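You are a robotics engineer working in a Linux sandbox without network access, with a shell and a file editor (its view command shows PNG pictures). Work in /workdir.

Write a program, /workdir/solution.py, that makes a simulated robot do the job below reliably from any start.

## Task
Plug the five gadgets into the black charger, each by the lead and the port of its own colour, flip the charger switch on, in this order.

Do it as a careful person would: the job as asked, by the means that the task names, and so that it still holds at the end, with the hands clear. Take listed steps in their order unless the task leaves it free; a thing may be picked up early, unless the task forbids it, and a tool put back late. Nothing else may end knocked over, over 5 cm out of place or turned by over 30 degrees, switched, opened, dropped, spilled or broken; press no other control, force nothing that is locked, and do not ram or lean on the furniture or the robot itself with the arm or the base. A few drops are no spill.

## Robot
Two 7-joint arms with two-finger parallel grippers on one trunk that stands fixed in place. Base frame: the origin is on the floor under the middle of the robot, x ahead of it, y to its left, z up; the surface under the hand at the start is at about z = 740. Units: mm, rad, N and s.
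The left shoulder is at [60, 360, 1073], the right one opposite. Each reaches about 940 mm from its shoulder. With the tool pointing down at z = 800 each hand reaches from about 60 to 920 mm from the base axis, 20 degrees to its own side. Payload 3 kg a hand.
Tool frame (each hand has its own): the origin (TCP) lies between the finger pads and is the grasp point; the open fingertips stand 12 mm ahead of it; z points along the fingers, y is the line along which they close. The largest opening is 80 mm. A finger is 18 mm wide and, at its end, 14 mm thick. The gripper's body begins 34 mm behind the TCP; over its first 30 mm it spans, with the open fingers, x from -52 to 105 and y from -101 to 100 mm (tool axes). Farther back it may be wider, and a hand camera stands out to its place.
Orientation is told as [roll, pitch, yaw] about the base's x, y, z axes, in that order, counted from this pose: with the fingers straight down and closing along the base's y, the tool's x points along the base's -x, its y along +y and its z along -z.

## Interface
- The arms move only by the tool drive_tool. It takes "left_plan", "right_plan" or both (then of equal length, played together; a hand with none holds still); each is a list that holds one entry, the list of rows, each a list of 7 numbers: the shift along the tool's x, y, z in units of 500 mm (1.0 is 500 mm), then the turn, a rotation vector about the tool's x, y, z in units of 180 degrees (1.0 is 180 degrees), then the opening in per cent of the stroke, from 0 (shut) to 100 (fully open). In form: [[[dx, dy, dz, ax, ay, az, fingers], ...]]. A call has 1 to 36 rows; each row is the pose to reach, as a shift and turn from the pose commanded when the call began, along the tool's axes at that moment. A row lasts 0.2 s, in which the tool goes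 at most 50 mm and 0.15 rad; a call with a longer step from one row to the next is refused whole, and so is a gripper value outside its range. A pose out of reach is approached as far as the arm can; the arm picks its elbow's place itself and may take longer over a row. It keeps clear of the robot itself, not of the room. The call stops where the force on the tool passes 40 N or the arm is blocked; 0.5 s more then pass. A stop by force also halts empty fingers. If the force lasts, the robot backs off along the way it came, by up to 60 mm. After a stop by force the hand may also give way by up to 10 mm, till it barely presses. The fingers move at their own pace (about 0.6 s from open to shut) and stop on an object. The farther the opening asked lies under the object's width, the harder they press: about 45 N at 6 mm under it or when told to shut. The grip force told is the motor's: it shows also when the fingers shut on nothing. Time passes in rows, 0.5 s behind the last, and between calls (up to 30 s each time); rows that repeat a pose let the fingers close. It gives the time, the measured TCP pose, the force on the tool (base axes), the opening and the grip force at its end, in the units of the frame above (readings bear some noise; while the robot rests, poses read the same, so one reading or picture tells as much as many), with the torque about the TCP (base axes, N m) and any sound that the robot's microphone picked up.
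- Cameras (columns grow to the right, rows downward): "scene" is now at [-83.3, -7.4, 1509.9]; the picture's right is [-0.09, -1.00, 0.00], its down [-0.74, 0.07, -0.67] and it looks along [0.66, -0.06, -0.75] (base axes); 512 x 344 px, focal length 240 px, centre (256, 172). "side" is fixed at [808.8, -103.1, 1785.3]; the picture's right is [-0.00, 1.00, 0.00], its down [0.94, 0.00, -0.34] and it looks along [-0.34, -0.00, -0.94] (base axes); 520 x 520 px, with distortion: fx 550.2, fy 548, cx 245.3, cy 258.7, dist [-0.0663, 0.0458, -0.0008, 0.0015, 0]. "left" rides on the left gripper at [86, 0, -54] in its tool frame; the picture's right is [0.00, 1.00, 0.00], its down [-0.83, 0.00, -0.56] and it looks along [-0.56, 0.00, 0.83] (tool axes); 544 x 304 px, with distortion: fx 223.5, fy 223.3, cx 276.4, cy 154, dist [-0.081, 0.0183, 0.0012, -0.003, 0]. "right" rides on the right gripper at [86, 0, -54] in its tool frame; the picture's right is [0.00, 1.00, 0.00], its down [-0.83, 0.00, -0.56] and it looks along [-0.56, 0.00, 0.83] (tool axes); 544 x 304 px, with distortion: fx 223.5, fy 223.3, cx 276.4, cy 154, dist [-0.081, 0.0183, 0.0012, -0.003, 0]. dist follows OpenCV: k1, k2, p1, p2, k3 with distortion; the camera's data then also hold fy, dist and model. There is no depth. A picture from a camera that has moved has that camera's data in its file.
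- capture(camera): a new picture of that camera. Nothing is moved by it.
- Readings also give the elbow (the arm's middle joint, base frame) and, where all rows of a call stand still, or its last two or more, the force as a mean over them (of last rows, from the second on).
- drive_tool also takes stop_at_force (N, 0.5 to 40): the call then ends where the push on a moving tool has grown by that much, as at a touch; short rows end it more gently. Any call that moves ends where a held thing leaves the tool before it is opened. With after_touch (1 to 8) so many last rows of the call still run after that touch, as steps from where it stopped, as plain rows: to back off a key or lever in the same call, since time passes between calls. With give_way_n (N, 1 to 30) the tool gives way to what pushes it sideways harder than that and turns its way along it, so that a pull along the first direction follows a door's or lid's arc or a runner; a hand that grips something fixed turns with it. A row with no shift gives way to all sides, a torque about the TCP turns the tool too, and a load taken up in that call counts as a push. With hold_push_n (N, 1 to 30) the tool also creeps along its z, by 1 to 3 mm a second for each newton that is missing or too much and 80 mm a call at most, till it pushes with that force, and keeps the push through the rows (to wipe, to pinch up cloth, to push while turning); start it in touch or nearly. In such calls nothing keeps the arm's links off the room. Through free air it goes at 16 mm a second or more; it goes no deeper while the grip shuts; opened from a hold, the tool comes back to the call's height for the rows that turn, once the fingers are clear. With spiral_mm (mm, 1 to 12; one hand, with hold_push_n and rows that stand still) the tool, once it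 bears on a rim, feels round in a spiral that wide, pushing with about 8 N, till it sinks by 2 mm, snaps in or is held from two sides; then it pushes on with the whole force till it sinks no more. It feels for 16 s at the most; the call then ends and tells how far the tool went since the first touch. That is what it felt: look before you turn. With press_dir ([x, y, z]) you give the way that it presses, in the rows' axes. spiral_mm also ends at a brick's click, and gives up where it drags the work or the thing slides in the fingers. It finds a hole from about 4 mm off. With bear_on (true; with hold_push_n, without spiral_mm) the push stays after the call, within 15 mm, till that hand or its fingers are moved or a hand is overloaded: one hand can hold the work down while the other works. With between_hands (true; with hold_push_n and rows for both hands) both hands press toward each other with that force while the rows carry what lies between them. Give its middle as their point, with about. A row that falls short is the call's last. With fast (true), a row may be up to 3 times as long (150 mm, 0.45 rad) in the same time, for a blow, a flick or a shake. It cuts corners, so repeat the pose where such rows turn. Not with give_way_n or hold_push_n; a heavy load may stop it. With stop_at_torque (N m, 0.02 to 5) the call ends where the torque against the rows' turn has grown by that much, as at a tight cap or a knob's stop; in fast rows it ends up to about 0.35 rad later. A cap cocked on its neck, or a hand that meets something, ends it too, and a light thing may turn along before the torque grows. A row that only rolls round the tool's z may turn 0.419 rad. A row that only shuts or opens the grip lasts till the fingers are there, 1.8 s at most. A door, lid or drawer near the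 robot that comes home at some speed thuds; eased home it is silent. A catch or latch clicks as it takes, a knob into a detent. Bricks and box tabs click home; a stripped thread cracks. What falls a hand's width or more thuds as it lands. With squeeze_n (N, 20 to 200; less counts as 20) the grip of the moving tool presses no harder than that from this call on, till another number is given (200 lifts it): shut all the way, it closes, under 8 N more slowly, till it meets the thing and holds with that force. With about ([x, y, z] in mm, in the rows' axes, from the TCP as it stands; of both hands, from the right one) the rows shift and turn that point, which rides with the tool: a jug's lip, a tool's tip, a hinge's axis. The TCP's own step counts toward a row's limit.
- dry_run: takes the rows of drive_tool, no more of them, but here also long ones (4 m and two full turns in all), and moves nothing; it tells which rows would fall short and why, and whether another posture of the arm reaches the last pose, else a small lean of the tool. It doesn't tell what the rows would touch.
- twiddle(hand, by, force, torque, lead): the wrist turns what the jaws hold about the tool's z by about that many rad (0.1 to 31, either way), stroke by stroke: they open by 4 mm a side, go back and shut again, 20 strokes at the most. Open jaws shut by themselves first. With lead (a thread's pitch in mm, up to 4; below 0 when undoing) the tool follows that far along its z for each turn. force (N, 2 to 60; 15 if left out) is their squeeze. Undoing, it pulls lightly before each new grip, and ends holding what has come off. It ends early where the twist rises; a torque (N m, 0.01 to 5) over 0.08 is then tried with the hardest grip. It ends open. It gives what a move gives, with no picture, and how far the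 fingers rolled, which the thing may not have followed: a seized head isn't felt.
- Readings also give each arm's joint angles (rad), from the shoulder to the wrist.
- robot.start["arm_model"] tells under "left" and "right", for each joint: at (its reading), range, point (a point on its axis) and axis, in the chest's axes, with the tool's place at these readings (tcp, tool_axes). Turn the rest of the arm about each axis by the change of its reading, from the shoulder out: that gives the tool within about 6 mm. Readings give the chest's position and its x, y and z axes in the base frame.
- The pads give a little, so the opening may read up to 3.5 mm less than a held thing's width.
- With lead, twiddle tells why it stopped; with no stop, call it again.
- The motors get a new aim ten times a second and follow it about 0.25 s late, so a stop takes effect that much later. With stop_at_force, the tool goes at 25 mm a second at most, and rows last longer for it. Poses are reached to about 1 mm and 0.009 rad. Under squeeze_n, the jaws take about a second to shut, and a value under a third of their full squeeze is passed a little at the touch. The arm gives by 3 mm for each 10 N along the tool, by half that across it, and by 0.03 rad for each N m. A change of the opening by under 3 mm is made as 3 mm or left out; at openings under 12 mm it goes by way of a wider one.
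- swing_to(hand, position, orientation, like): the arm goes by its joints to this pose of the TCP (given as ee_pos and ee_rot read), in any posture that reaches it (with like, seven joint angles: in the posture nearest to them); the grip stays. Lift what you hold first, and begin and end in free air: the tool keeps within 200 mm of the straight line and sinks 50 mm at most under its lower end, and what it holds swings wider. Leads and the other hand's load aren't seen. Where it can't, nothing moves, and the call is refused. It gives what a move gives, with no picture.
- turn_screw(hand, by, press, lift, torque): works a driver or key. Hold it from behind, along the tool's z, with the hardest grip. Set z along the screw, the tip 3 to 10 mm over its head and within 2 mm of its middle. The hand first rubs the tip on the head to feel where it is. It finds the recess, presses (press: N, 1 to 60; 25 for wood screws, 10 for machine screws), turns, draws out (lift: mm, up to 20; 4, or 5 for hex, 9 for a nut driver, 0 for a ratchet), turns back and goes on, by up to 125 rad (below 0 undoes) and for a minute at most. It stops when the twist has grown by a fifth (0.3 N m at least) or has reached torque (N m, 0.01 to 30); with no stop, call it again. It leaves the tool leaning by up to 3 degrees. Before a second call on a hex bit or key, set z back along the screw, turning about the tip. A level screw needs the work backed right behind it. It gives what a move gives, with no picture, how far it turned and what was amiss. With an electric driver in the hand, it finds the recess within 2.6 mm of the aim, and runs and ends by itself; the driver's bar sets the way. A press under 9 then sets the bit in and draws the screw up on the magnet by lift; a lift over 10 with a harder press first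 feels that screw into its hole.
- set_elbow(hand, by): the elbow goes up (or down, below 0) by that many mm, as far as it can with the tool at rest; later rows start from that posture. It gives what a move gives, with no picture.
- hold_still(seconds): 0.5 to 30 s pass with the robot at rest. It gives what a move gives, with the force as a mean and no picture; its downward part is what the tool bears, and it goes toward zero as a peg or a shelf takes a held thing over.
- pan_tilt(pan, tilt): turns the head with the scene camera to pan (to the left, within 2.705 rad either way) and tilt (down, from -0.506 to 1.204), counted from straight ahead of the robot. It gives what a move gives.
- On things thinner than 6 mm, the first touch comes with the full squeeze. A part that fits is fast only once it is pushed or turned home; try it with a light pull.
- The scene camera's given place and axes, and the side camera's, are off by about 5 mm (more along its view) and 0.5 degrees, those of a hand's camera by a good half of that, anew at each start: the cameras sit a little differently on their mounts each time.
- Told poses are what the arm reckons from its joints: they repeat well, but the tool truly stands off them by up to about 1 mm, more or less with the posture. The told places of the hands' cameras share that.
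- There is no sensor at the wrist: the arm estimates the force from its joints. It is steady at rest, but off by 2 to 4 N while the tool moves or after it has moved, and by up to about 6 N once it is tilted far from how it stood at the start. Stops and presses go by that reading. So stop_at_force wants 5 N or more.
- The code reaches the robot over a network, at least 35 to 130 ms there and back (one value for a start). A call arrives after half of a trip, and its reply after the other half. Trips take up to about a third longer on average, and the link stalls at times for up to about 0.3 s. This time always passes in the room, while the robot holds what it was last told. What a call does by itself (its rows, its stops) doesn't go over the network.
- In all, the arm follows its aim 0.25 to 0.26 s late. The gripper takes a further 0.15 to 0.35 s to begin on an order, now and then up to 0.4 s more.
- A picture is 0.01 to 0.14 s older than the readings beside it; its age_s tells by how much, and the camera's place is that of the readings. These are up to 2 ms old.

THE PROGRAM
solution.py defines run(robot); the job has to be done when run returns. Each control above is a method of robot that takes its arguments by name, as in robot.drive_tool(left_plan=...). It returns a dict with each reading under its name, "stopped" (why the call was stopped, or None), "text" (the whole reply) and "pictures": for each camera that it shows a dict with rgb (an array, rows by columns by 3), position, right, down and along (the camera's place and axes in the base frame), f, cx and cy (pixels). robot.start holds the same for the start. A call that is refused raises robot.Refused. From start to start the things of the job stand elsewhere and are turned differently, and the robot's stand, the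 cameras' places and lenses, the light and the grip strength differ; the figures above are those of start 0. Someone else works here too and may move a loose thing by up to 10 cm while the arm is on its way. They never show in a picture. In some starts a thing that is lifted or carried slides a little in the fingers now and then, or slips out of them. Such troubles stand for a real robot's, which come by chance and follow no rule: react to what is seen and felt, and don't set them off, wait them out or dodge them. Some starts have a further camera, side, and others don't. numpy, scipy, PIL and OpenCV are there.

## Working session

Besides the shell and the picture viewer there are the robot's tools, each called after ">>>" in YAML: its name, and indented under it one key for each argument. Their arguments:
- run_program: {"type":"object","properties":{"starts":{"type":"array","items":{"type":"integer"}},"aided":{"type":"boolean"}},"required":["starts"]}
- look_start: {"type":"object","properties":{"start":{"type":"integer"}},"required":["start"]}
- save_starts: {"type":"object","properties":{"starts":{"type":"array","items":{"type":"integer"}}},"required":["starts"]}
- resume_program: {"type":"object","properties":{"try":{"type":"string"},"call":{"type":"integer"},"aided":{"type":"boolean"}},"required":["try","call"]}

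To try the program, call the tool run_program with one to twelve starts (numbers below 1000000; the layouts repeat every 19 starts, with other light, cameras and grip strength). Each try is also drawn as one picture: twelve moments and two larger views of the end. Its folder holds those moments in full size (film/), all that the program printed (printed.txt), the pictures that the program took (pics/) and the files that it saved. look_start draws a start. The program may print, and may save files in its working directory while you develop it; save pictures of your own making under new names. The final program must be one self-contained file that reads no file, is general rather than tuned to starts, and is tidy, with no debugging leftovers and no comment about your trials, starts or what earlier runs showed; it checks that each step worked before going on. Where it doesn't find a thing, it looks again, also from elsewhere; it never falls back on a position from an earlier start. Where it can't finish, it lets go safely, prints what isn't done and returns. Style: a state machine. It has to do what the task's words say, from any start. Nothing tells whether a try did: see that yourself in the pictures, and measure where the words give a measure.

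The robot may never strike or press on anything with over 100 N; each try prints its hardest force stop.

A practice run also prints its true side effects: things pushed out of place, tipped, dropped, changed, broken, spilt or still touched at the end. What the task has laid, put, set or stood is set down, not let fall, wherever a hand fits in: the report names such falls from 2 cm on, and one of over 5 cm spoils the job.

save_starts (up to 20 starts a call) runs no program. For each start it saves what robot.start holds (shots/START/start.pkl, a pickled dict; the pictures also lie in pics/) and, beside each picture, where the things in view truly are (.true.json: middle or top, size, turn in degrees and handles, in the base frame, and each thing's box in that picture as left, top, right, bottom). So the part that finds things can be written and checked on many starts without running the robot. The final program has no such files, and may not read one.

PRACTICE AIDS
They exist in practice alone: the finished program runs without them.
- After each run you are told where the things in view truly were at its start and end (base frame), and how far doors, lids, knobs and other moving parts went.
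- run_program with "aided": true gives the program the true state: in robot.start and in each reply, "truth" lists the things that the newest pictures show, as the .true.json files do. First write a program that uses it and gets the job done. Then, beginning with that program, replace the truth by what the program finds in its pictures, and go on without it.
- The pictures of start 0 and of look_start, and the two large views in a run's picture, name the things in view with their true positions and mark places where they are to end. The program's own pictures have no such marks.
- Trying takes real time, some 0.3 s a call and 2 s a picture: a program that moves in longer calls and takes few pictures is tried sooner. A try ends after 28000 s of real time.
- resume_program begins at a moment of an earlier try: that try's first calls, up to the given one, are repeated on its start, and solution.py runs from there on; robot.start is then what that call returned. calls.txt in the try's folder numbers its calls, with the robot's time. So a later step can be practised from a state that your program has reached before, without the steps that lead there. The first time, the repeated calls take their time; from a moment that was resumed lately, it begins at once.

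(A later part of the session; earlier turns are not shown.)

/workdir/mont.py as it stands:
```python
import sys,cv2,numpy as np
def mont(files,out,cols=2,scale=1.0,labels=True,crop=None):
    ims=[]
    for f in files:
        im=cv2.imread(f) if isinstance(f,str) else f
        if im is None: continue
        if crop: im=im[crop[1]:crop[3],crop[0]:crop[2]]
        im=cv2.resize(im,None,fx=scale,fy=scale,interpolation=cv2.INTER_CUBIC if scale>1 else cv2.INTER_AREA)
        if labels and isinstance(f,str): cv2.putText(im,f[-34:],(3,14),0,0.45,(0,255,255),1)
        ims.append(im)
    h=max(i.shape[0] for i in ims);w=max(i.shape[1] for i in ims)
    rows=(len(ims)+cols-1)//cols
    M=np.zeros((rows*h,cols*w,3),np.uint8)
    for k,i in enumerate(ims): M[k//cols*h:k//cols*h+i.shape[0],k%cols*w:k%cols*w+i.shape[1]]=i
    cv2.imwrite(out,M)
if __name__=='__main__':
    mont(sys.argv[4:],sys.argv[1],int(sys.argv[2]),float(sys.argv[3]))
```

View /workdir/v/b.png

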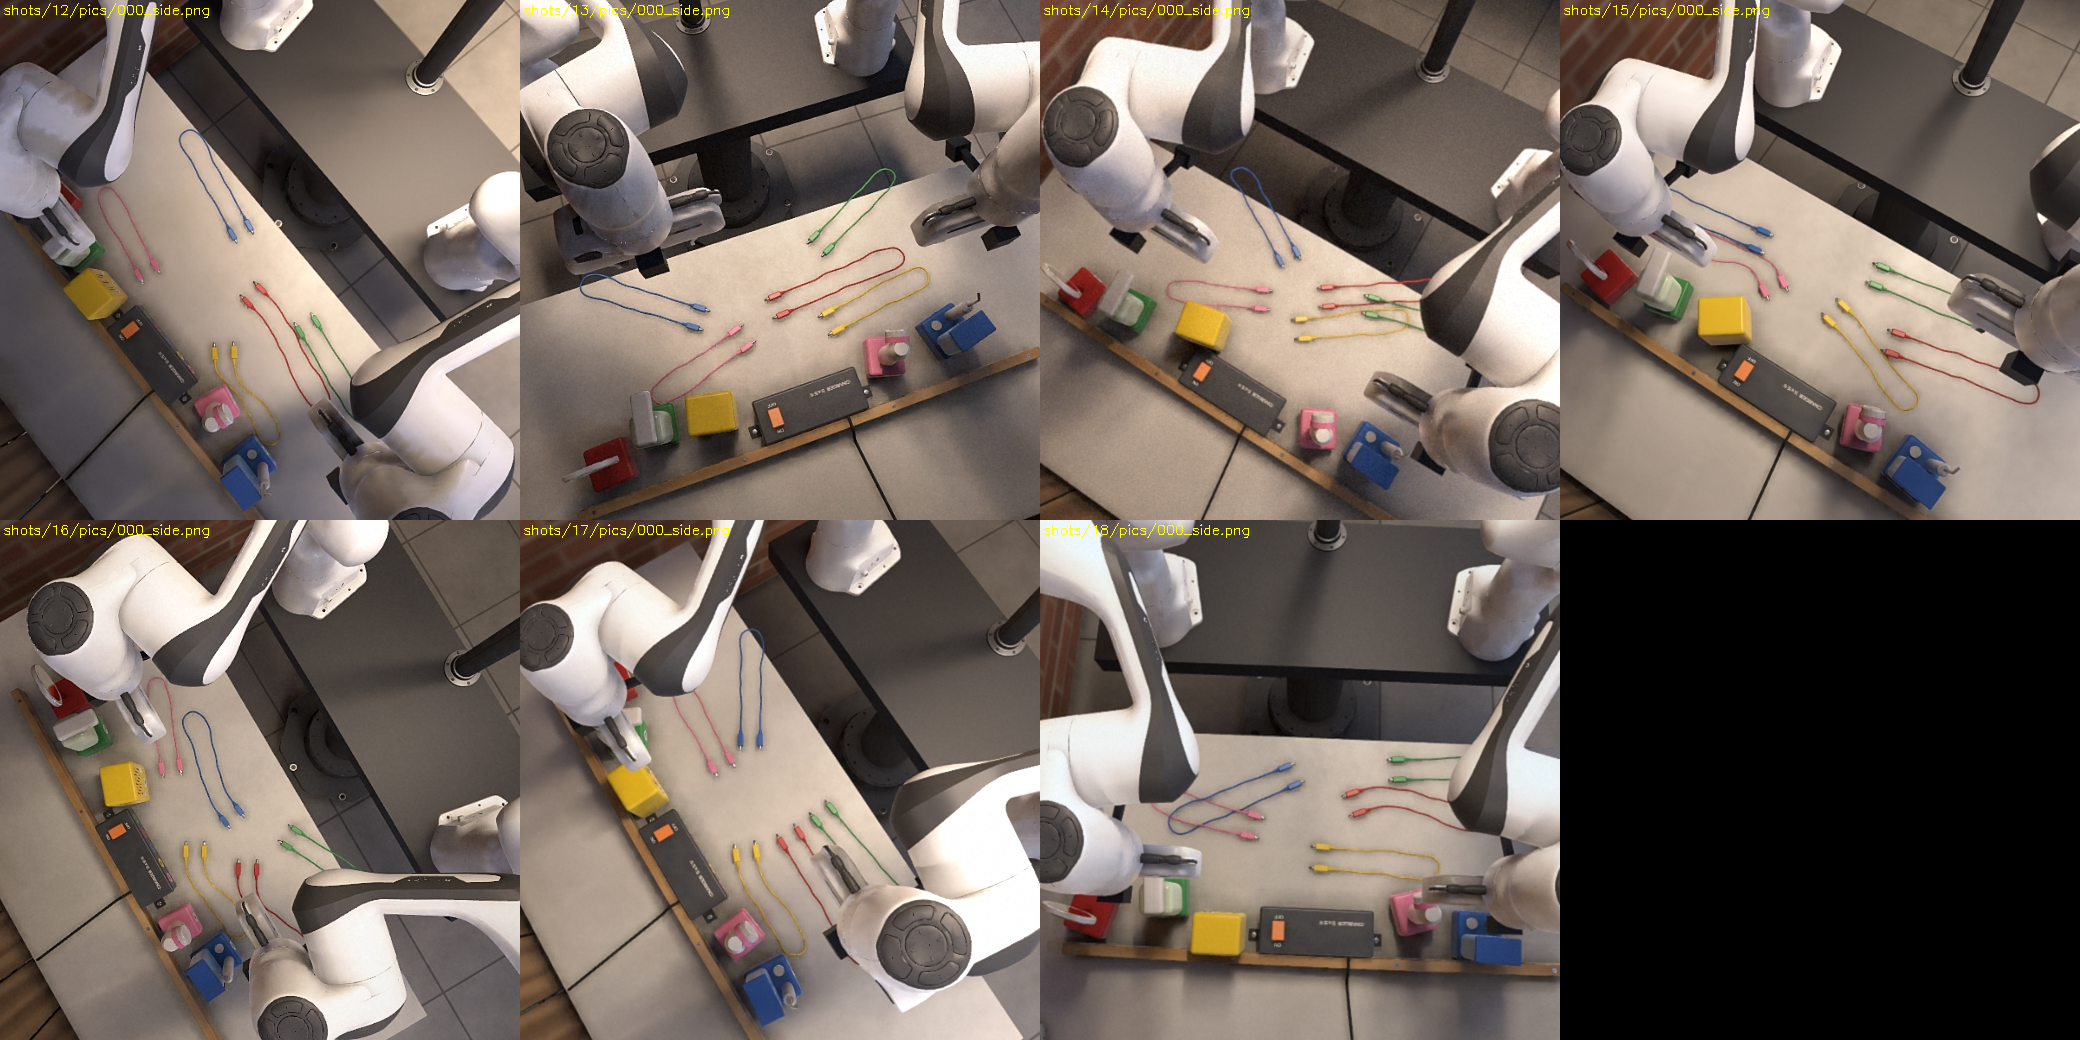

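```bash
cd /workdir; cat > lib0.py <<'E'
import numpy as np, pickle, time
from scipy.spatial.transform import Rotation as Rot
R0=np.diag([-1.,1,-1])
def rpy(r,p,y): return Rot.from_euler('xyz',[r,p,y]).as_matrix()@R0
def pose(yaw=0,tilt=0):
    return Rot.from_euler('z',yaw,degrees=True).as_matrix()@Rot.from_euler('y',tilt,degrees=True).as_matrix()@R0
class B:
    def __init__(s,robot):
        s.r=robot; s.last=robot.start; s.n=0
        s.cmd={h:s.meas(h) for h in('left','right')}
        s.g={h:s.last[h+'_grip_width']/.8 for h in('left','right')}
    def meas(s,h): return np.array(s.last[h+'_ee_pos'],float),rpy(*s.last[h+'_ee_rot'])
    def rows(s,h,p,R,g,step=40,astep=0.13,hold=0):
        p0,Ra=s.cmd[h]
        d=Ra.T@(np.array(p,float)-p0); w=Rot.from_matrix(Ra.T@R).as_rotvec()
        n=int(max(1,np.ceil(np.linalg.norm(d)/step),np.ceil(np.linalg.norm(w)/astep)))
        return [list(d*min(k,n)/n/500)+list(w*min(k,n)/n/np.pi)+[g] for k in range(1,n+1+hold)]
    def go(s,h,p=None,R=None,g=None,step=40,hold=0,**kw):
        p=s.cmd[h][0] if p is None else np.array(p,float); R=s.cmd[h][1] if R is None else R
        g=min(100,max(0,s.g[h] if g is None else g)); s.g[h]=g
        while True:
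            rows=s.rows(h,p,R,g,step,hold=hold); part=rows[:36]
            t=time.time()
            s.last=s.r.drive_tool(**{h+'_plan':[[[float(x) for x in r] for r in part]]},**kw)
            p0,Ra=s.cmd[h]; e=np.array(part[-1])
            s.cmd[h]=(p0+Ra@e[:3]*500,Ra@Rot.from_rotvec(e[3:6]*np.pi).as_matrix())
            m=s.meas(h)
            print(f"t={s.last['t']:.1f} {h} n={len(part)} at {m[0]} err {np.round(m[0]-s.cmd[h][0],1)} aerr {np.round(Rot.from_matrix(m[1]@s.cmd[h][1].T).as_rotvec(),3)} F {s.last[h+'_contact_force']} M {s.last[h+'_moment']} w {s.last[h+'_grip_width']} gf {s.last[h+'_grasp_force']} stop {s.last['stopped']} pics {list(s.last.get('pictures',{}))} wall {time.time()-t:.1f}")
            if s.last['stopped'] or np.linalg.norm(m[0]-s.cmd[h][0])>8: s.cmd[h]=m; return s.last
            if len(rows)<=36: return s.last
    def cap(s,c,name=None):
        t=time.time()
        r=s.r.capture(camera=c); P=r['pictures'][c]; s.n+=1
        P=dict(P); P['read']={k:v for k,v in r.items() if k not in('pictures',)}
        pickle.dump(P,open(f'{name or s.n}.pkl','wb')); print('cap',c,name or s.n,round(time.time()-t,1))
        return P
E
cat lib0.py > solution.py; cat >> solution.py <<'E'
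def run(robot):
    b=B(robot)
    r=b.go('left',[500,200,1000],pose(0,0)); print(r['text'])
    b.go('right',[500,-300,1000],pose(0,0))
    b.cap('left');b.cap('side')
    b.go('left',[620,80,900],pose(0,0)); b.cap('left')
    b.go('left',[600,-60,860],pose(0,0)); b.cap('left'); print(b.last['text'])
    b.go('left',[600,-60,810],pose(0,-10)); b.cap('left'); b.cap('side'); b.cap('scene')
    b.go('left',[560,100,830],pose(0,-15)); b.cap('left')
    b.go('left',[560,200,830],pose(0,-15)); b.cap('left')
    b.go('left',[480,0,800],pose(-90,0)); b.cap('left')
    b.go('left',[480,0,800],pose(-90,0),g=15,hold=5); b.cap('left')
    b.go('left',[480,200,1000],pose(0,0),g=100)
    b.go('right',[560,-230,830],pose(0,-15)); b.cap('right')
    b.go('right',[560,-400,830],pose(0,-15)); b.cap('right')
    b.go('right',[500,-200,1100],pose(0,0))
    b.go('left',[500,150,950],pose(0,0))
    b.go('right',[500,-150,1000],pose(90,-40)); b.cap('right'); b.cap('scene'); b.cap('side')
E
```

```text
(no output)
```

>>> run_program:
  starts: [0]

```text
start 0: the program ran to its end; ended at 30 s after 31 calls; force stops 0; side effects: none; picture: runs/002_start0/film.png
truly, at the start (base frame, mm): green lead middle [464.0, 207.0, 742.0]; green plug middle [389.0, 91.0, 746.0], turned -114.0 degrees; green plug middle [427.0, 74.0, 746.0], turned -141.0 degrees; red lead middle [560.0, 144.0, 743.0]; red plug middle [475.0, 4.0, 746.0], turned 163.0 degrees; red plug middle [510.0, -11.0, 746.0], turned -156.0 degrees; yellow lead middle [592.0, 22.0, 744.0]; yellow plug middle [591.0, -109.0, 746.0], turned -167.0 degrees; yellow plug middle [632.0, -106.0, 746.0], turned 178.0 degrees; blue lead middle [436.0, -293.0, 742.0]; blue plug middle [430.0, -145.0, 746.0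], turned 44.0 degrees; blue plug middle [472.0, -150.0, 746.0], turned 70.0 degrees; pink lead middle [519.0, -335.0, 742.0]; pink plug middle [512.0, -212.0, 746.0], turned 58.0 degrees; pink plug middle [553.0, -217.0, 746.0], turned 52.0 degrees; charger switch middle [707.0, -120.0, 797.0], turned to -9.0 degrees (shut -9.0, open 9.0)
truly, at the end (base frame, mm): green lead middle [464.0, 207.0, 742.0]; green plug middle [389.0, 91.0, 746.0], turned -114.0 degrees; green plug middle [427.0, 74.0, 746.0], turned -141.0 degrees; red lead middle [560.0, 144.0, 743.0]; red plug middle [475.0, 4.0, 746.0], turned 163.0 degrees; red plug middle [510.0, -11.0, 746.0], turned -156.0 degrees; yellow lead middle [592.0, 22.0, 744.0]; yellow plug middle [591.0, -109.0, 746.0], turned -167.0 degrees; yellow plug middle [632.0, -106.0, 746.0], turned 178.0 degrees; blue lead middle [436.0, -293.0, 742.0]; blue plug middle [430.0, -145.0, 746.0], turned 44.0 degrees; blue plug middle [472.0, -150.0, 746.0], turned 70.0 degrees; pink lead middle [519.0, -335.0, 742.0]; pink plug middle [512.0, -212.0, 746.0], turned 58.0 degrees; pink plug middle [553.0, -217.0, 746.0], turned 52.0 degrees; charger switch middle [707.0, -120.0, 797.0], turned to -9.0 degrees (shut -9.0, open 9.0)
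truly, parts that move: charger switch turns from -9 (shut) to 9 (open) degrees: -9 at the start, -9 to -9 on the way, -9 at the end
 [-1.4, -0.4, -0.4]
right_moment: [0.15, -0.12, 0.05]
right_grip_width: 80.0
right_grasp_force: 0.1
right_joint angles: [0.082, -0.215, 0.052, 2.508, 0.016, 0.848, 0.124]
right_elbow: [73.1, -355.0, 1399.0]
left joints allow a turn about the tool's z of: [4.712, -1.92]
chest position: [-0.1, 0.3, 1073.0]
chest axes: [[1.0, 0.0, 0.0], [0.0, 1.0, -0.0002], [0.0, 0.0002, 1.0]]
head pan, tilt: [-0.091, 0.841]
t=6.8 left n=2 at [600.4 -59.9 810.3] err [0.4 0.1 0.3] aerr [-0.002  0.002  0.004] F [-1.4, 0.0, 0.3] M [-0.15, -0.31, -0.08] w 80.0 gf 0.1 stop None pics [] wall 0.6
cap left 5 0.4
cap side 6 0.5
cap scene 7 0.3
t=8.7 left n=5 at [559.6  99.9 829. ] err [-0.4 -0.1 -1. ] aerr [-0.006 -0.002 -0.004] F [-0.3, 0.7, -1.5] M [-0.14, -0.15, 0.32] w 80.0 gf 0.1 stop None pics [] wall 1.1
cap left 8 0.5
t=10.0 left n=3 at [559.9 199.8 830.2] err [-0.1 -0.2  0.2] aerr [-0.006 -0.002 -0.004] F [1.1, -1.6, 0.1] M [0.16, 0.07, 0.2] w 80.0 gf 0.1 stop None pics [] wall 0.8
cap left 9 0.4
t=13.3 left n=13 at [ 4.804e+02 -2.000e-01  8.000e+02] err [ 0.4 -0.2  0. ] aerr [ 0.002 -0.002 -0.   ] F [-0.3, 0.3, 0.3] M [-0.18, -0.04, 0.0] w 80.0 gf 0.1 stop None pics [] wall 2.0
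cap left 10 0.5
t=15.8 left n=6 at [480.4   0.  800.1] err [0.4 0.  0.1] aerr [ 0.002 -0.002  0.002] F [-0.6, 0.2, 0.3] M [-0.17, -0.06, 0.0] w 12.0 gf 0.2 stop None pics [] wall 1.2
cap left 11 0.4
t=19.3 left n=13 at [ 479.8  199.7 1000.1] err [-0.2 -0.3  0.1] aerr [0.002 0.002 0.002] F [-0.7, -1.3, -1.5] M [-0.06, -0.01, 0.13] w 79.5 gf 0.1 stop None pics [] wall 1.9
t=20.9 right n=5 at [ 560.4 -230.1  830.3] err [ 0.4 -0.1  0.3] aerr [-0.002  0.002  0.001] F [-0.7, 0.0, 0.2] M [0.0, -0.12, -0.01] w 80.0 gf 0.0 stop None pics [] wall 1.0
cap right 12 0.4
t=22.6 right n=5 at [ 560.2 -399.4  830.2] err [0.2 0.6 0.2] aerr [0.002 0.002 0.006] F [-0.6, 1.9, -0.5] M [-0.14, -0.09, -0.18] w 80.0 gf 0.0 stop None pics [] wall 0.9
cap right 13 0.4
t=25.4 right n=9 at [ 500.  -199.8 1100.4] err [0.  0.2 0.4] aerr [-0.002  0.001  0.002] F [-0.8, -0.3, 0.3] M [0.13, -0.14, -0.02] w 80.0 gf 0.1 stop None pics [] wall 1.7
t=26.4 left n=2 at [500.2 149.8 950. ] err [ 0.2 -0.2  0. ] aerr [ 0.005  0.005 -0.   ] F [-1.0, -0.3, -1.3] M [-0.02, -0.08, 0.03] w 79.5 gf 0.0 stop None pics [] wall 0.7
t=29.6 right n=13 at [ 500.5 -149.9 1000.1] err [0.5 0.1 0.1] aerr [-0.001 -0.002  0.001] F [-1.1, -2.7, 1.2] M [0.23, -0.07, -0.08] w 80.0 gf 0.1 stop None pics [] wall 1.9
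cap right 14 0.7
cap scene 15 0.3
cap side 16 0.4
```

```bash
cd /workdir; ls -R runs/002_start0 | head -70; cat runs/002_start0/printed.txt | head -50; cat runs/002_start0/calls.txt | head; python3 -c "
from mont import *
import glob
fs=sorted(glob.glob('runs/002_start0/pics/*.png')); print(fs)
mont([f for f in fs if 'left' in f or 'right' in f][-13:],'v/a.png',3,1.25)
"
```

```text
runs/002_start0:
1.pkl
10.pkl
11.pkl
12.pkl
13.pkl
14.pkl
15.pkl
16.pkl
2.pkl
3.pkl
4.pkl
5.pkl
6.pkl
7.pkl
8.pkl
9.pkl
calls.txt
film
film.png
pics
printed.txt
solution.py

runs/002_start0/film:
00_0s.png
01_6s.png
02_6s.png
03_7s.png
04_13s.png
05_13s.png
06_19s.png
07_19s.png
08_25s.png
09_30s.png
10_30s.png
11_30s.png

runs/002_start0/pics:
000_left.json
000_left.png
000_right.json
000_right.png
000_scene.json
000_scene.png
000_side.json
000_side.png
003_left.json
003_left.png
004_side.json
004_side.png
006_left.json
006_left.png
009_left.json
009_left.png
011_left.json
011_left.png
012_side.json
012_side.png
013_scene.json
013_scene.png
015_left.json
015_left.png
017_left.json
017_left.png
020_left.json
020_left.png
022_left.json
022_left.png
026_right.json
t=1.2 left n=3 at [499.6 200.  999.8] err [-0.4  0.  -0.2] aerr [-0.002  0.    -0.002] F [0.2, -2.1, -0.2] M [0.11, -0.03, 0.21] w 80.0 gf 0.1 stop None pics [] wall 0.8
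t: 1.2
left_ee_pos: [499.6, 200.0, 999.8]
left_ee_rot: [-0.002, 0.0, -0.002]
left_contact_force: [0.2, -2.1, -0.2]
left_moment: [0.11, -0.03, 0.21]
left_grip_width: 80.0
left_grasp_force: 0.1
left_joint angles: [0.286, -0.143, 0.063, 2.433, 0.014, 0.852, 0.337]
left_elbow: [94.0, 345.0, 1397.1]
right_ee_pos: [470.3, -251.6, 1068.1]
right_ee_rot: [0.0, 0.0, 0.0]
right_contact_force: [-1.1, 0.9, -0.3]
right_moment: [-0.06, -0.08, -0.03]
right_grip_width: 80.0
right_grasp_force: 0.0
right_joint angles: [0.136, -0.37, 0.115, 2.466, 0.049, 1.044, 0.218]
right_elbow: [21.0, -356.1, 1397.0]
left joints allow a turn about the tool's z of: [4.014, -1.745]
chest position: [-0.2, -0.0, 1073.0]
chest axes: [[1.0, 0.0, 0.0001], [0.0, 1.0, 0.0001], [-0.0001, -0.0001, 1.0]]
head pan, tilt: [-0.091, 0.841]
t=2.4 right n=3 at [ 500.1 -300.  1000.6] err [0.1 0.  0.6] aerr [ 0.002  0.001 -0.   ] F [-0.5, 1.1, 1.0] M [0.01, -0.07, 0.11] w 80.0 gf 0.0 stop None pics [] wall 0.7
cap left 1 0.4
cap side 2 0.4
t=4.2 left n=5 at [619.8  79.9 900.4] err [-0.2 -0.1  0.4] aerr [ 0.002  0.001 -0.   ] F [-0.8, 0.0, -0.1] M [-0.08, -0.11, 0.15] w 80.0 gf 0.1 stop None pics [] wall 1.1
cap left 3 0.5
t=5.7 left n=4 at [600.3 -60.1 859.5] err [ 0.3 -0.1 -0.5] aerr [0.003 0.    0.   ] F [-0.8, -0.3, -0.3] M [-0.07, -0.17, 0.15] w 80.0 gf 0.0 stop None pics [] wall 0.9
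cap left 4 0.5
t: 5.7
left_ee_pos: [600.3, -60.1, 859.5]
left_ee_rot: [0.003, 0.0, 0.0]
left_contact_force: [-0.8, -0.3, -0.3]
left_moment: [-0.07, -0.17, 0.15]
left_grip_width: 80.0
left_grasp_force: 0.0
left_joint angles: [0.555, 0.674, 0.124, 1.655, -0.108, 0.822, 0.726]
left_elbow: [277.0, 214.0, 1268.9]
right_ee_pos: [499.9, -300.1, 999.9]
right_ee_rot: [0.0, 0.0, 0.0]
right_contact_force: [-1.4, -0.4, -0.4]
right_moment: [0.15, -0.12, 0.05]
right_grip_width: 80.0
right_grasp_force: 0.1
right_joint angles: [0.082, -0.215, 0.052, 2.508, 0.016, 0.848, 0.124]
right_elbow: [73.1, -355.0, 1399.0]
left joints allow a turn about the tool's z of: [4.712, -1.92]
chest position: [-0.1, 0.3, 1073.0]
chest axes: [[1.0, 0.0, 0.0], [0.0, 1.0, -0.0002], [0.0, 0.0002, 1.0]]
head pan, tilt: [-0.091, 0.841]
1 1.2 s drive_tool
2 2.4 s drive_tool
3 2.5 s capture
4 2.6 s capture
5 4.2 s drive_tool
6 4.3 s capture
7 5.7 s drive_tool
8 5.8 s capture
9 6.8 s drive_tool
10 6.9 s capture
['runs/002_start0/pics/000_left.png', 'runs/002_start0/pics/000_right.png', 'runs/002_start0/pics/000_scene.png', 'runs/002_start0/pics/000_side.png', 'runs/002_start0/pics/003_left.png', 'runs/002_start0/pics/004_side.png', 'runs/002_start0/pics/006_left.png', 'runs/002_start0/pics/009_left.png', 'runs/002_start0/pics/011_left.png', 'runs/002_start0/pics/012_side.png', 'runs/002_start0/pics/013_scene.png', 'runs/002_start0/pics/015_left.png', 'runs/002_start0/pics/017_left.png', 'runs/002_start0/pics/020_left.png', 'runs/002_start0/pics/022_left.png', 'runs/002_start0/pics/026_right.png', 'runs/002_start0/pics/028_right.png', 'runs/002_start0/pics/033_right.png', 'runs/002_start0/pics/034_scene.png', 'runs/002_start0/pics/035_side.png']
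```

View /workdir/v/a.png

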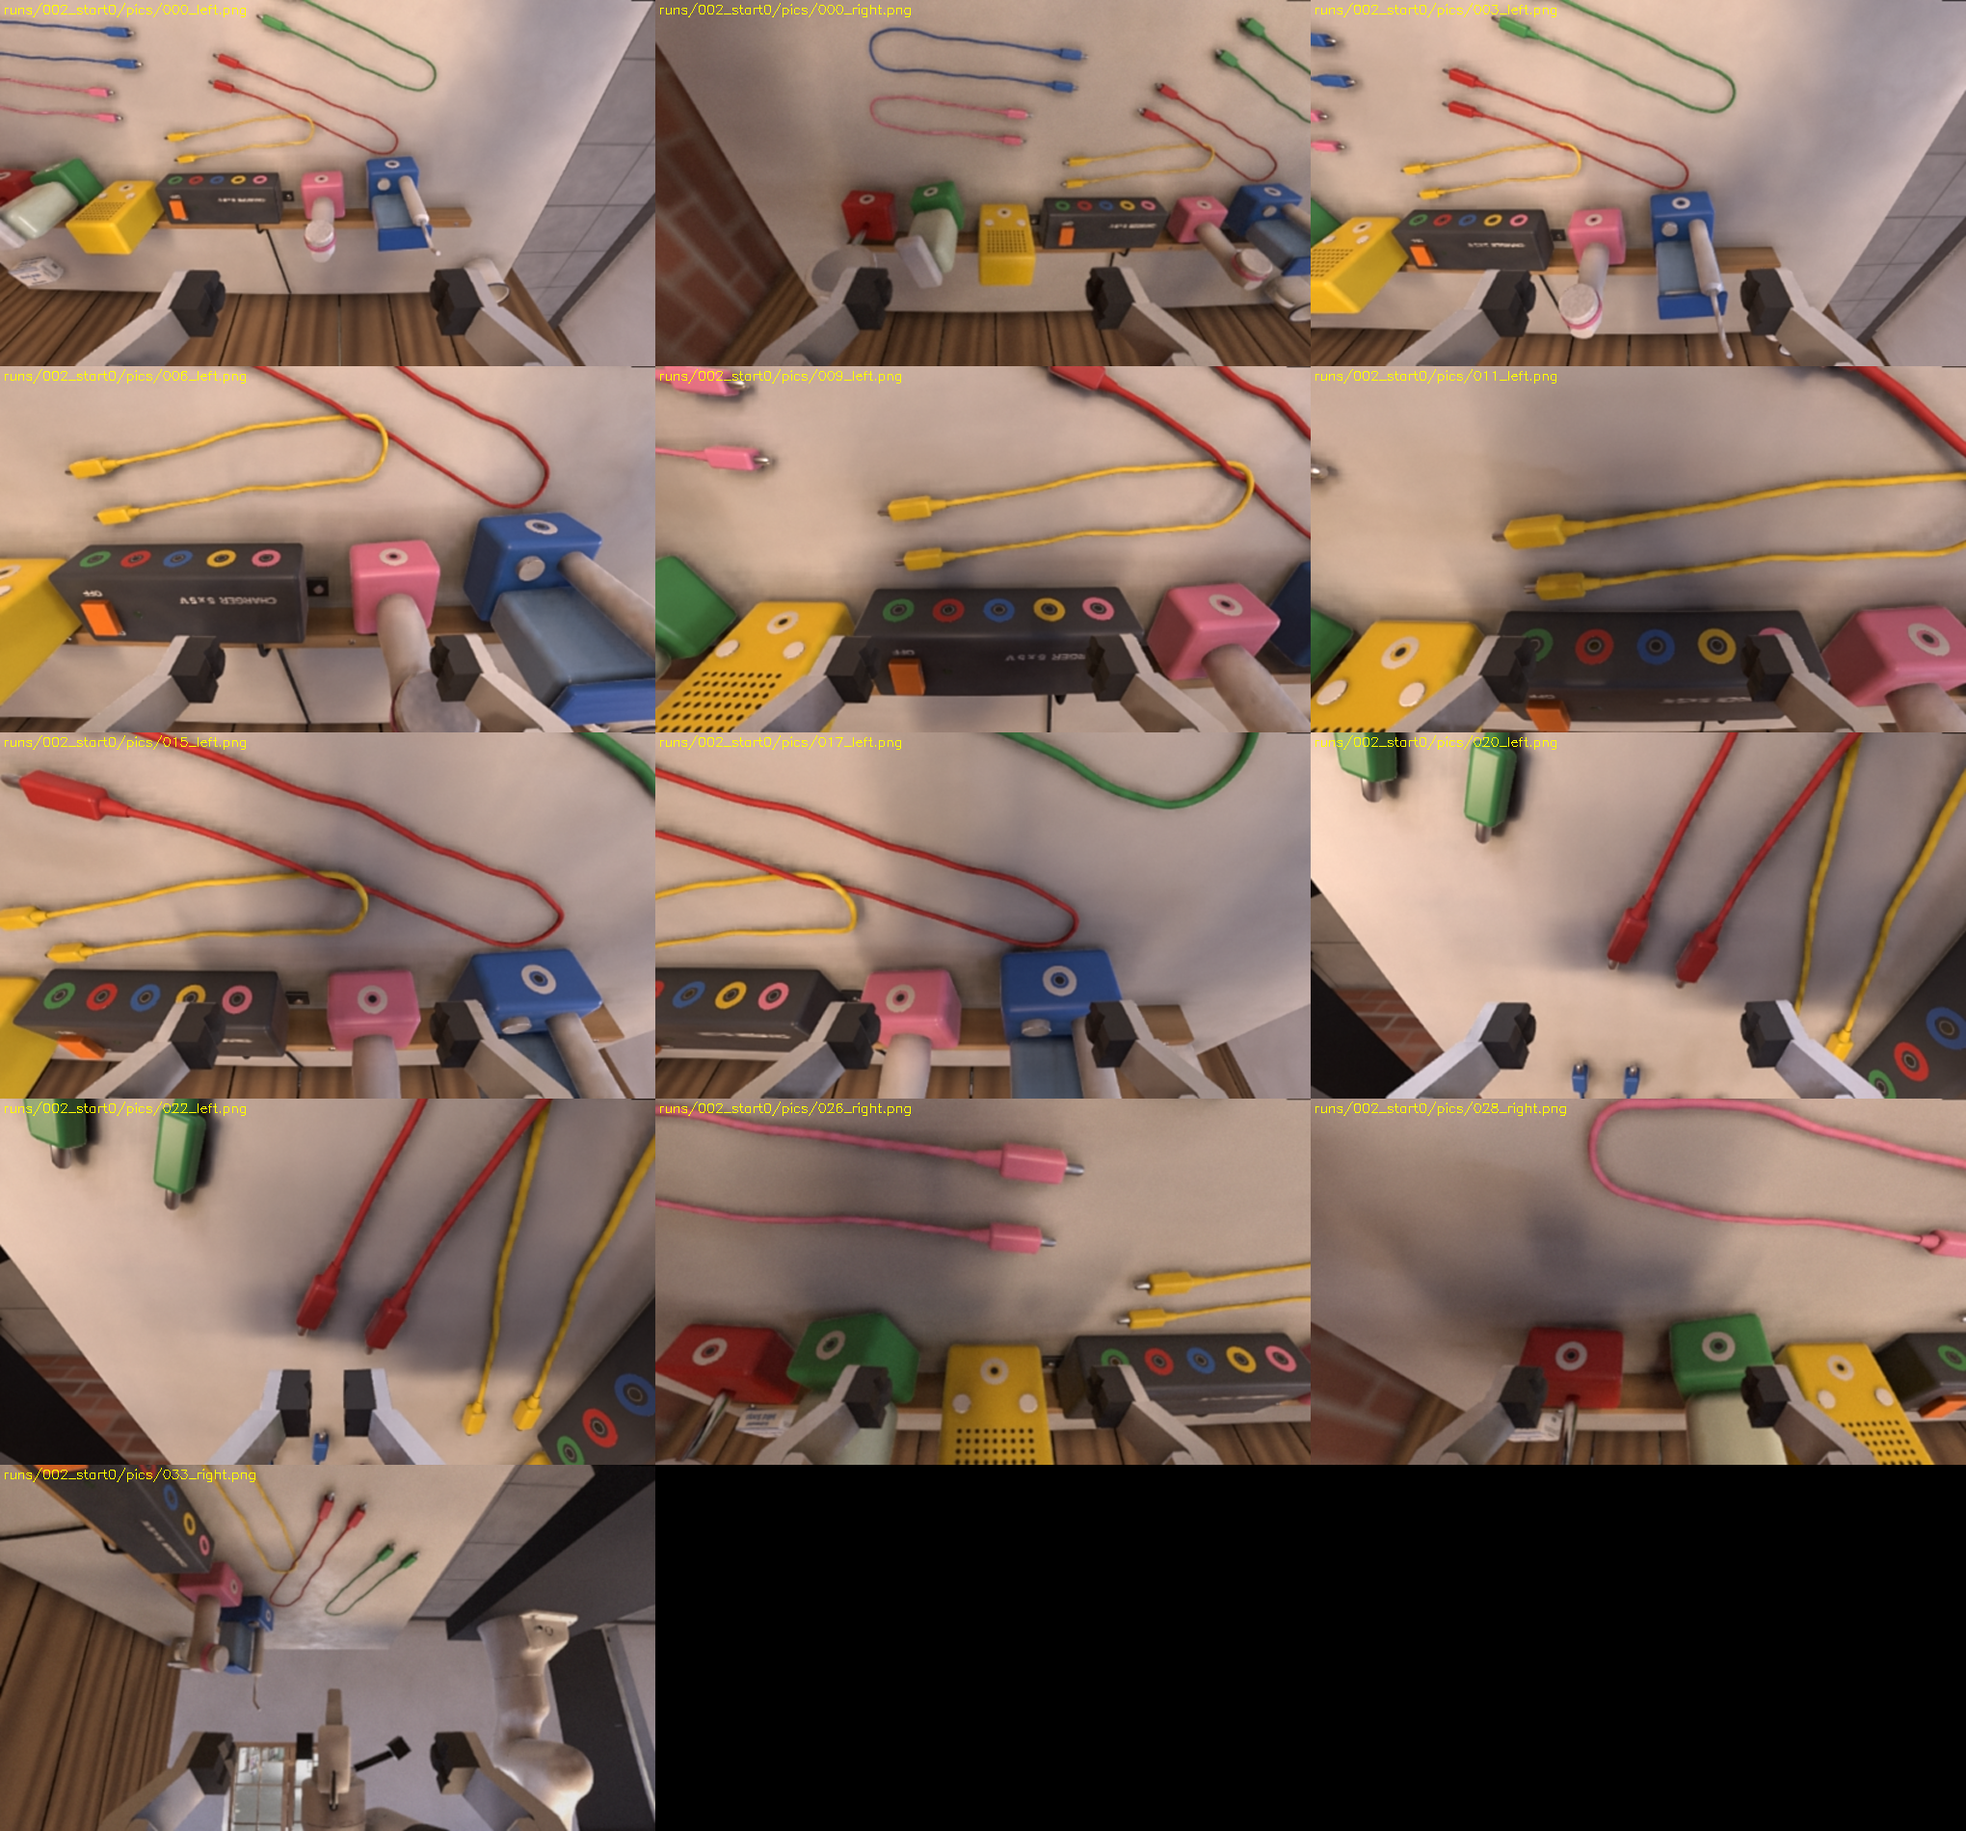

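View /workdir/runs/002_start0/film.png

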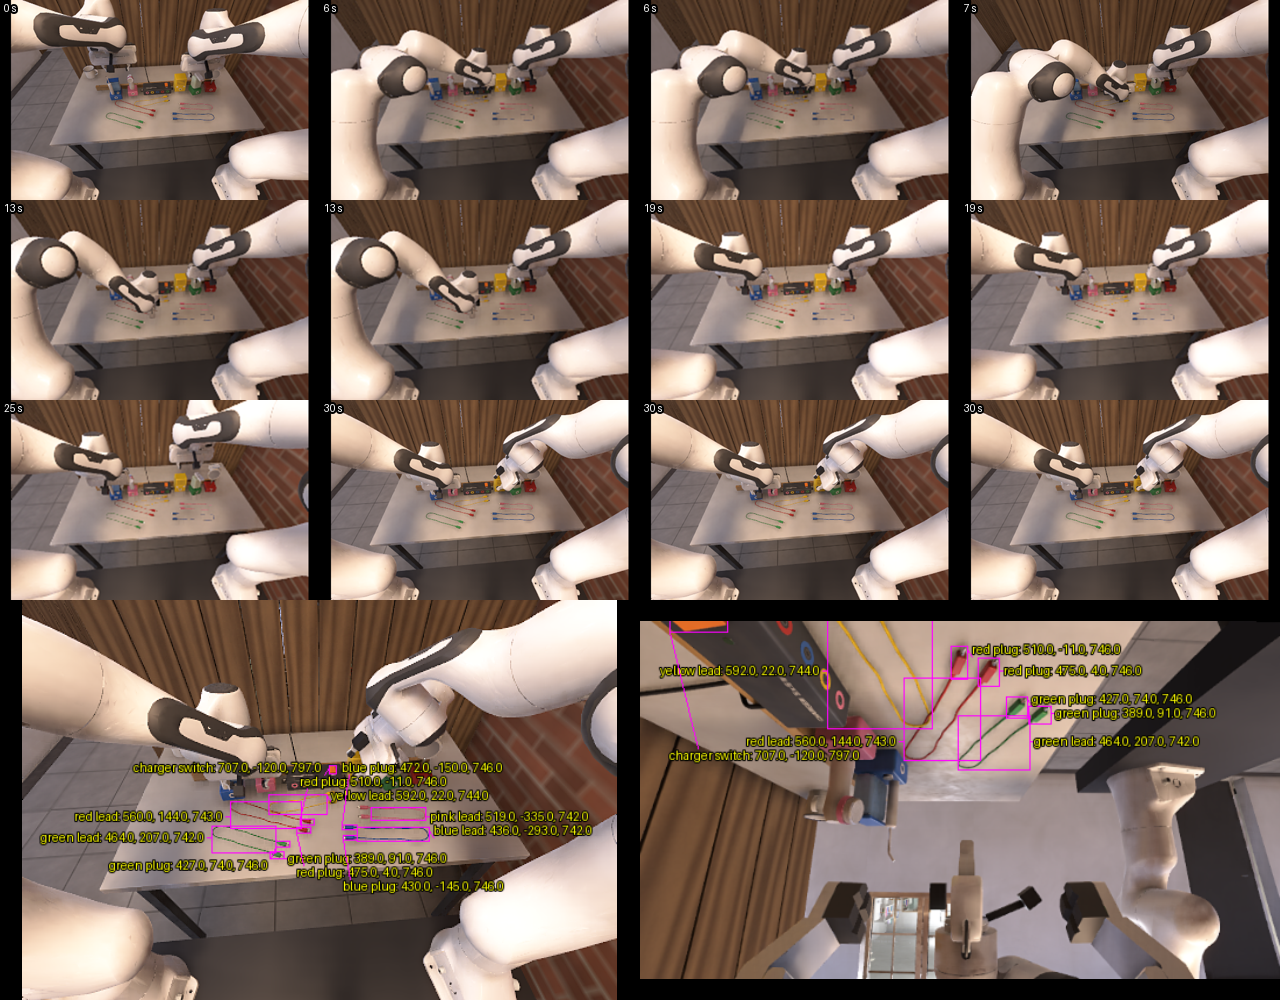

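```bash
cd /workdir; python3 -c "
from mont import *
d='runs/002_start0/pics/'
def c(f,x0,y0,x1,y1,s):
    return cv2.resize(cv2.imread(d+f)[y0:y1,x0:x1],None,fx=s,fy=s,interpolation=cv2.INTER_CUBIC)
mont([c('033_right.png',190,160,390,304,4),c('022_left.png',170,160,370,304,4),c('011_left.png',140,120,340,264,4),c('026_right.png',220,10,420,154,4),c('017_left.png',170,160,370,304,4),c('035_side.png',100,60,500,348,2)],'v/a.png',2,1)
"
```

```text
(no output)
```

View /workdir/v/a.png

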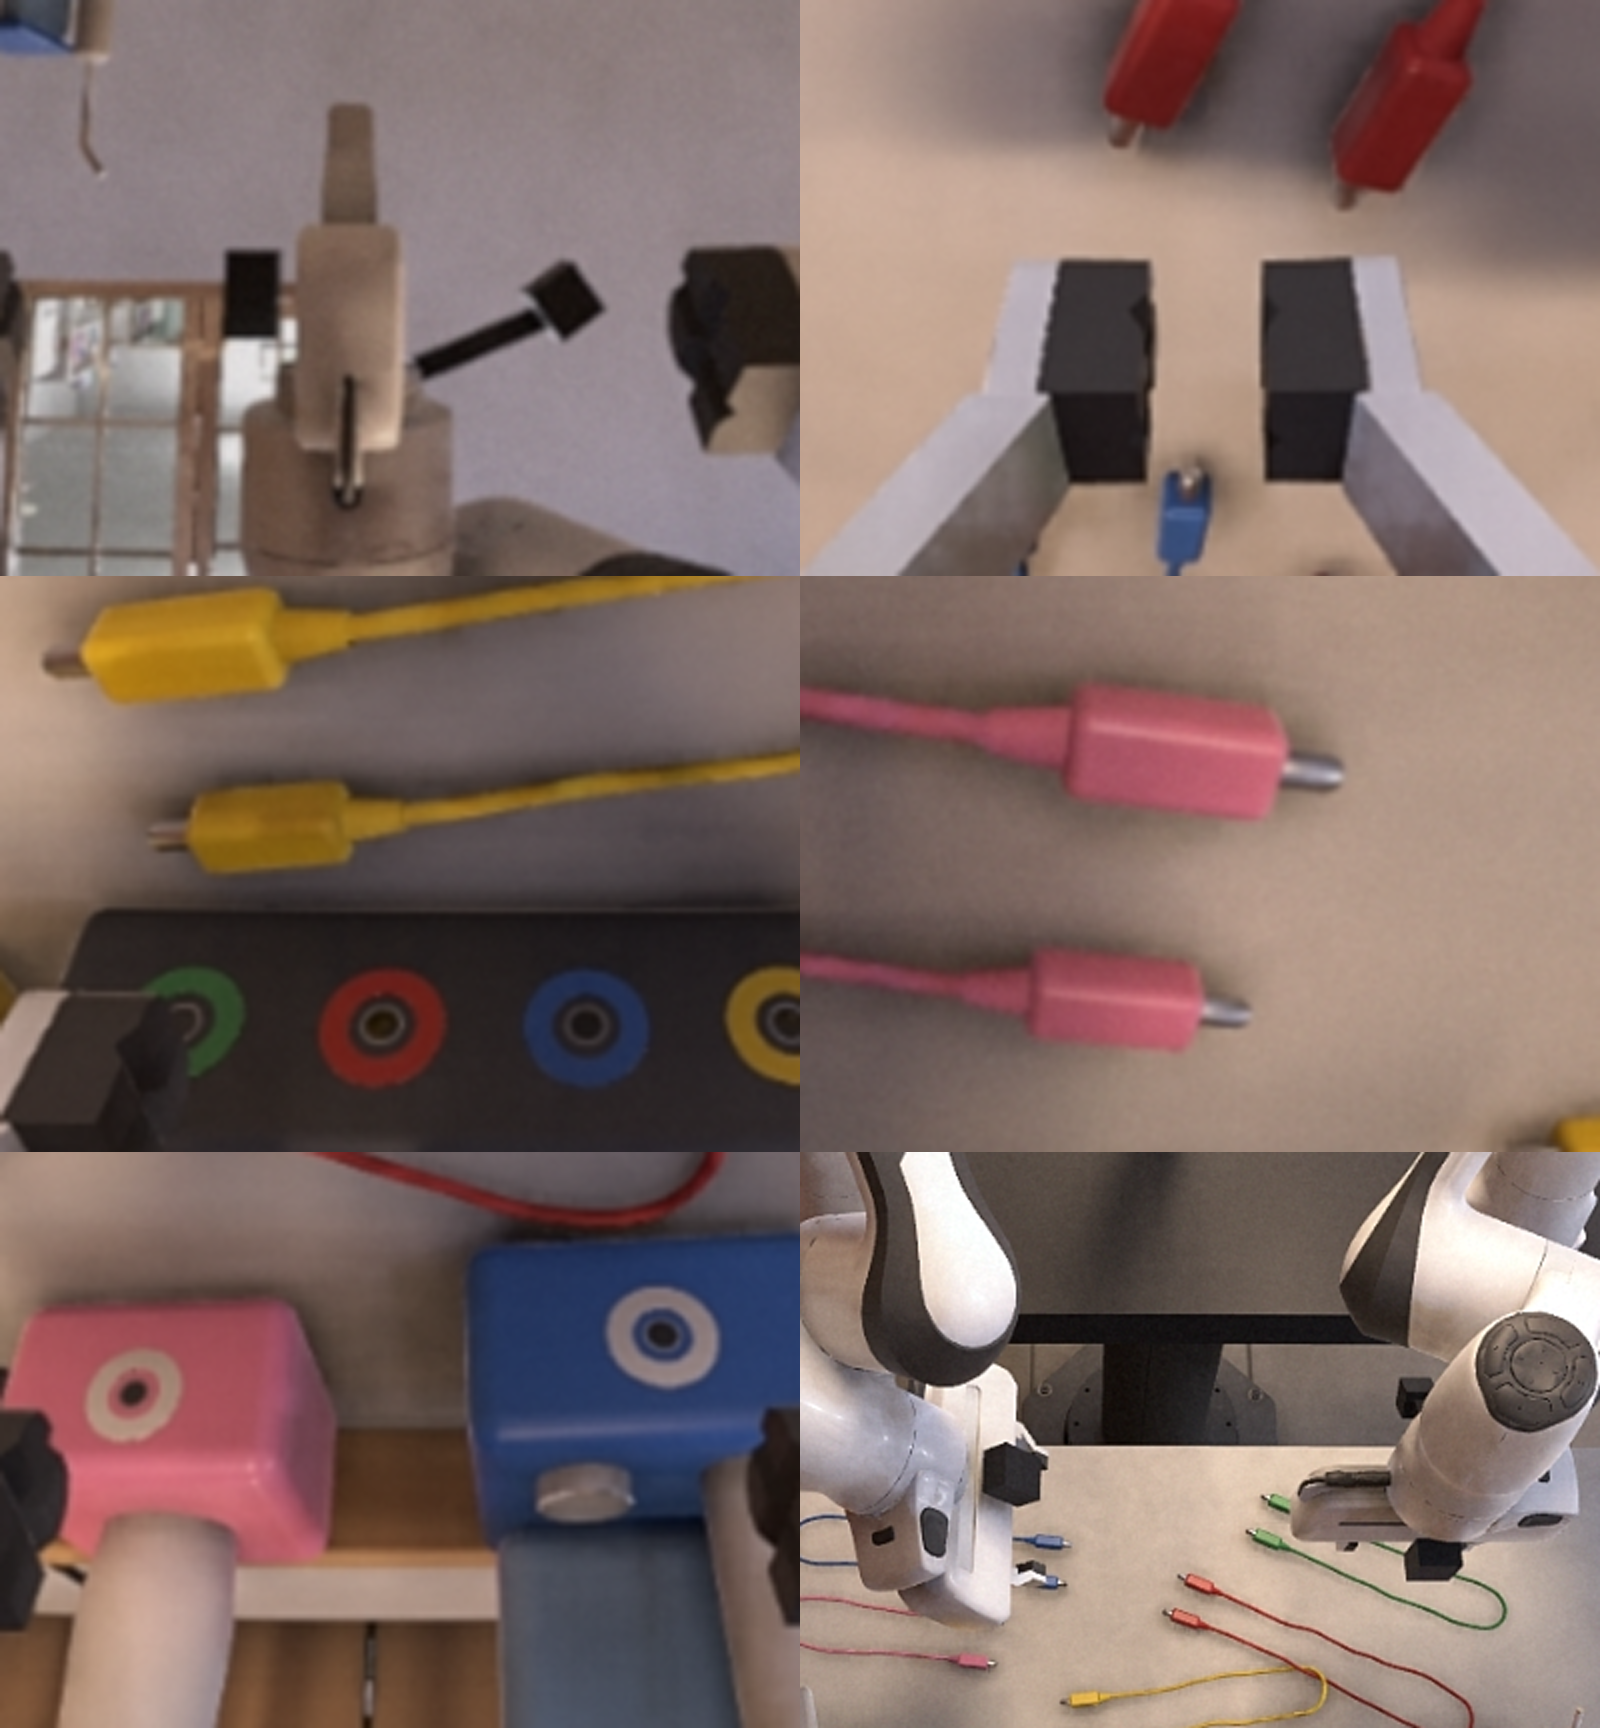

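```bash
cd /workdir; cat > cam.py <<'E'
import numpy as np, cv2, json, pickle
class Cam:
    def __init__(s,P):
        s.rgb=P.get('rgb'); s.p=np.array(P['position'],float)
        R=np.array([P['right'],P['down'],P['along']],float).T
        u,_,vt=np.linalg.svd(R); s.R=u@vt
        s.K=np.array([[P['f'],0,P['cx']],[0,P.get('fy',P['f']),P['cy']],[0,0,1]],float)
        s.d=np.array(P.get('dist',[0]*5),float)
    def proj(s,X):
        X=np.asarray(X,float); c=(X.reshape(-1,3)-s.p)@s.R
        x=c[:,0]/c[:,2];y=c[:,1]/c[:,2];r=x*x+y*y;k1,k2,p1,p2,k3=s.d
        q=1+k1*r+k2*r*r+k3*r**3
        xd=x*q+2*p1*x*y+p2*(r+2*x*x); yd=y*q+p1*(r+2*y*y)+2*p2*x*y
        return np.stack([xd*s.K[0,0]+s.K[0,2],yd*s.K[1,1]+s.K[1,2]],1).reshape(X.shape[:-1]+(2,))
    def ray(s,uv):
        uv=np.asarray(uv,float); n=cv2.undistortPointsIter(uv.reshape(-1,1,2),s.K,s.d,None,None,(3,30,1e-8)).reshape(-1,2)
        return (np.c_[n,np.ones(len(n))]@s.R.T).reshape(uv.shape[:-1]+(3,))
    def on(s,uv,v,ax=2):
        r=s.ray(uv); return s.p+r*((v-s.p[ax])/r[...,ax])[...,None]
    def ortho(s,o,u,v,nu,nv,res):
        g=np.array(o,float)+np.arange(nu)[None,:,None]*res*np.array(u,float)+np.arange(nv)[:,None,None]*res*np.array(v,float)
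        m=s.proj(g).astype(np.float32); m[((g-s.p)@s.R[:,2])<5]=-9
        return cv2.remap(s.rgb,m[...,0],m[...,1],cv2.INTER_CUBIC)
def load(f):
    P=json.load(open(f[:-4]+'.json')); P['rgb']=cv2.imread(f)[...,::-1].copy(); return Cam(P)
def tri(obs):
    A=np.zeros((3,3));b=np.zeros(3)
    for c,uv in obs:
        r=c.ray(uv); r/=np.linalg.norm(r); M=np.eye(3)-np.outer(r,r); A+=M;b+=M@c.p
    X=np.linalg.solve(A,b); return X,[np.round(c.proj(X)-uv,1) for c,uv in obs]
def grid(im,o,res,step=20,sx=1,sy=1):
    im=im[...,::-1].copy()
    for k in range(0,int(im.shape[1]*res),step):
        x=int(k/res); cv2.line(im,(x,0),(x,im.shape[0]),(0,255,0),1) if 0 else None
        im[::4,x]=(0,255,0); cv2.putText(im,str(int(o[0]+sx*k)),(x+1,10),0,0.35,(0,255,255),1)
    for k in range(0,int(im.shape[0]*res),step):
        y=int(k/res); im[y,::4]=(0,255,0); cv2.putText(im,str(int(o[1]+sy*k)),(1,y+10),0,0.35,(0,255,255),1)
    return im
E
python3 -c "
from cam import *; from mont import mont
d='runs/002_start0/pics/'
L=lambda n:load(d+n+'.png')
a,b,c,e=L('011_left'),L('009_left'),L('015_left'),L('006_left')
s=1988/2040*1.25
print(tri([(a,(140+586/4-.5+.125,120+(1027-576)/4-.375)),(b,(1010/s-544-.1,617/s-304-.1)),(c,(147/s,1008/s-608)),(e,(180/s,565/s-304))]))
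g=L('033_right')
im1=grid(g.ortho([340,150,1160],[1,0,0],[0,0,-1],700,600,0.4),(-160,210),0.4,20,1,-1)
im2=grid(g.ortho([340,50,1160],[1,0,0],[0,0,-1],700,600,0.4),(-160,210),0.4,20,1,-1)
im3=grid(b.ortho([680,40,810],[0,-1,0],[0,0,-1],700,300,0.3),(40,810),0.3,10,-1,-1)
im4=grid(L('026_right').ortho([490,-180,746],[0,-1,0],[1,0,0],700,600,0.15),(-180,490),0.15,10,-1,1)
mont([im1,im2,im3,im4],'v/a.png',2,1.3)
"
```

```text
(array([663.84886097, -52.3141665 , 770.10448067]), [array([-0.2,  0.3]), array([ 0. , -0.1]), array([ 0.3, -0. ]), array([-0.1, -0.2])])
```

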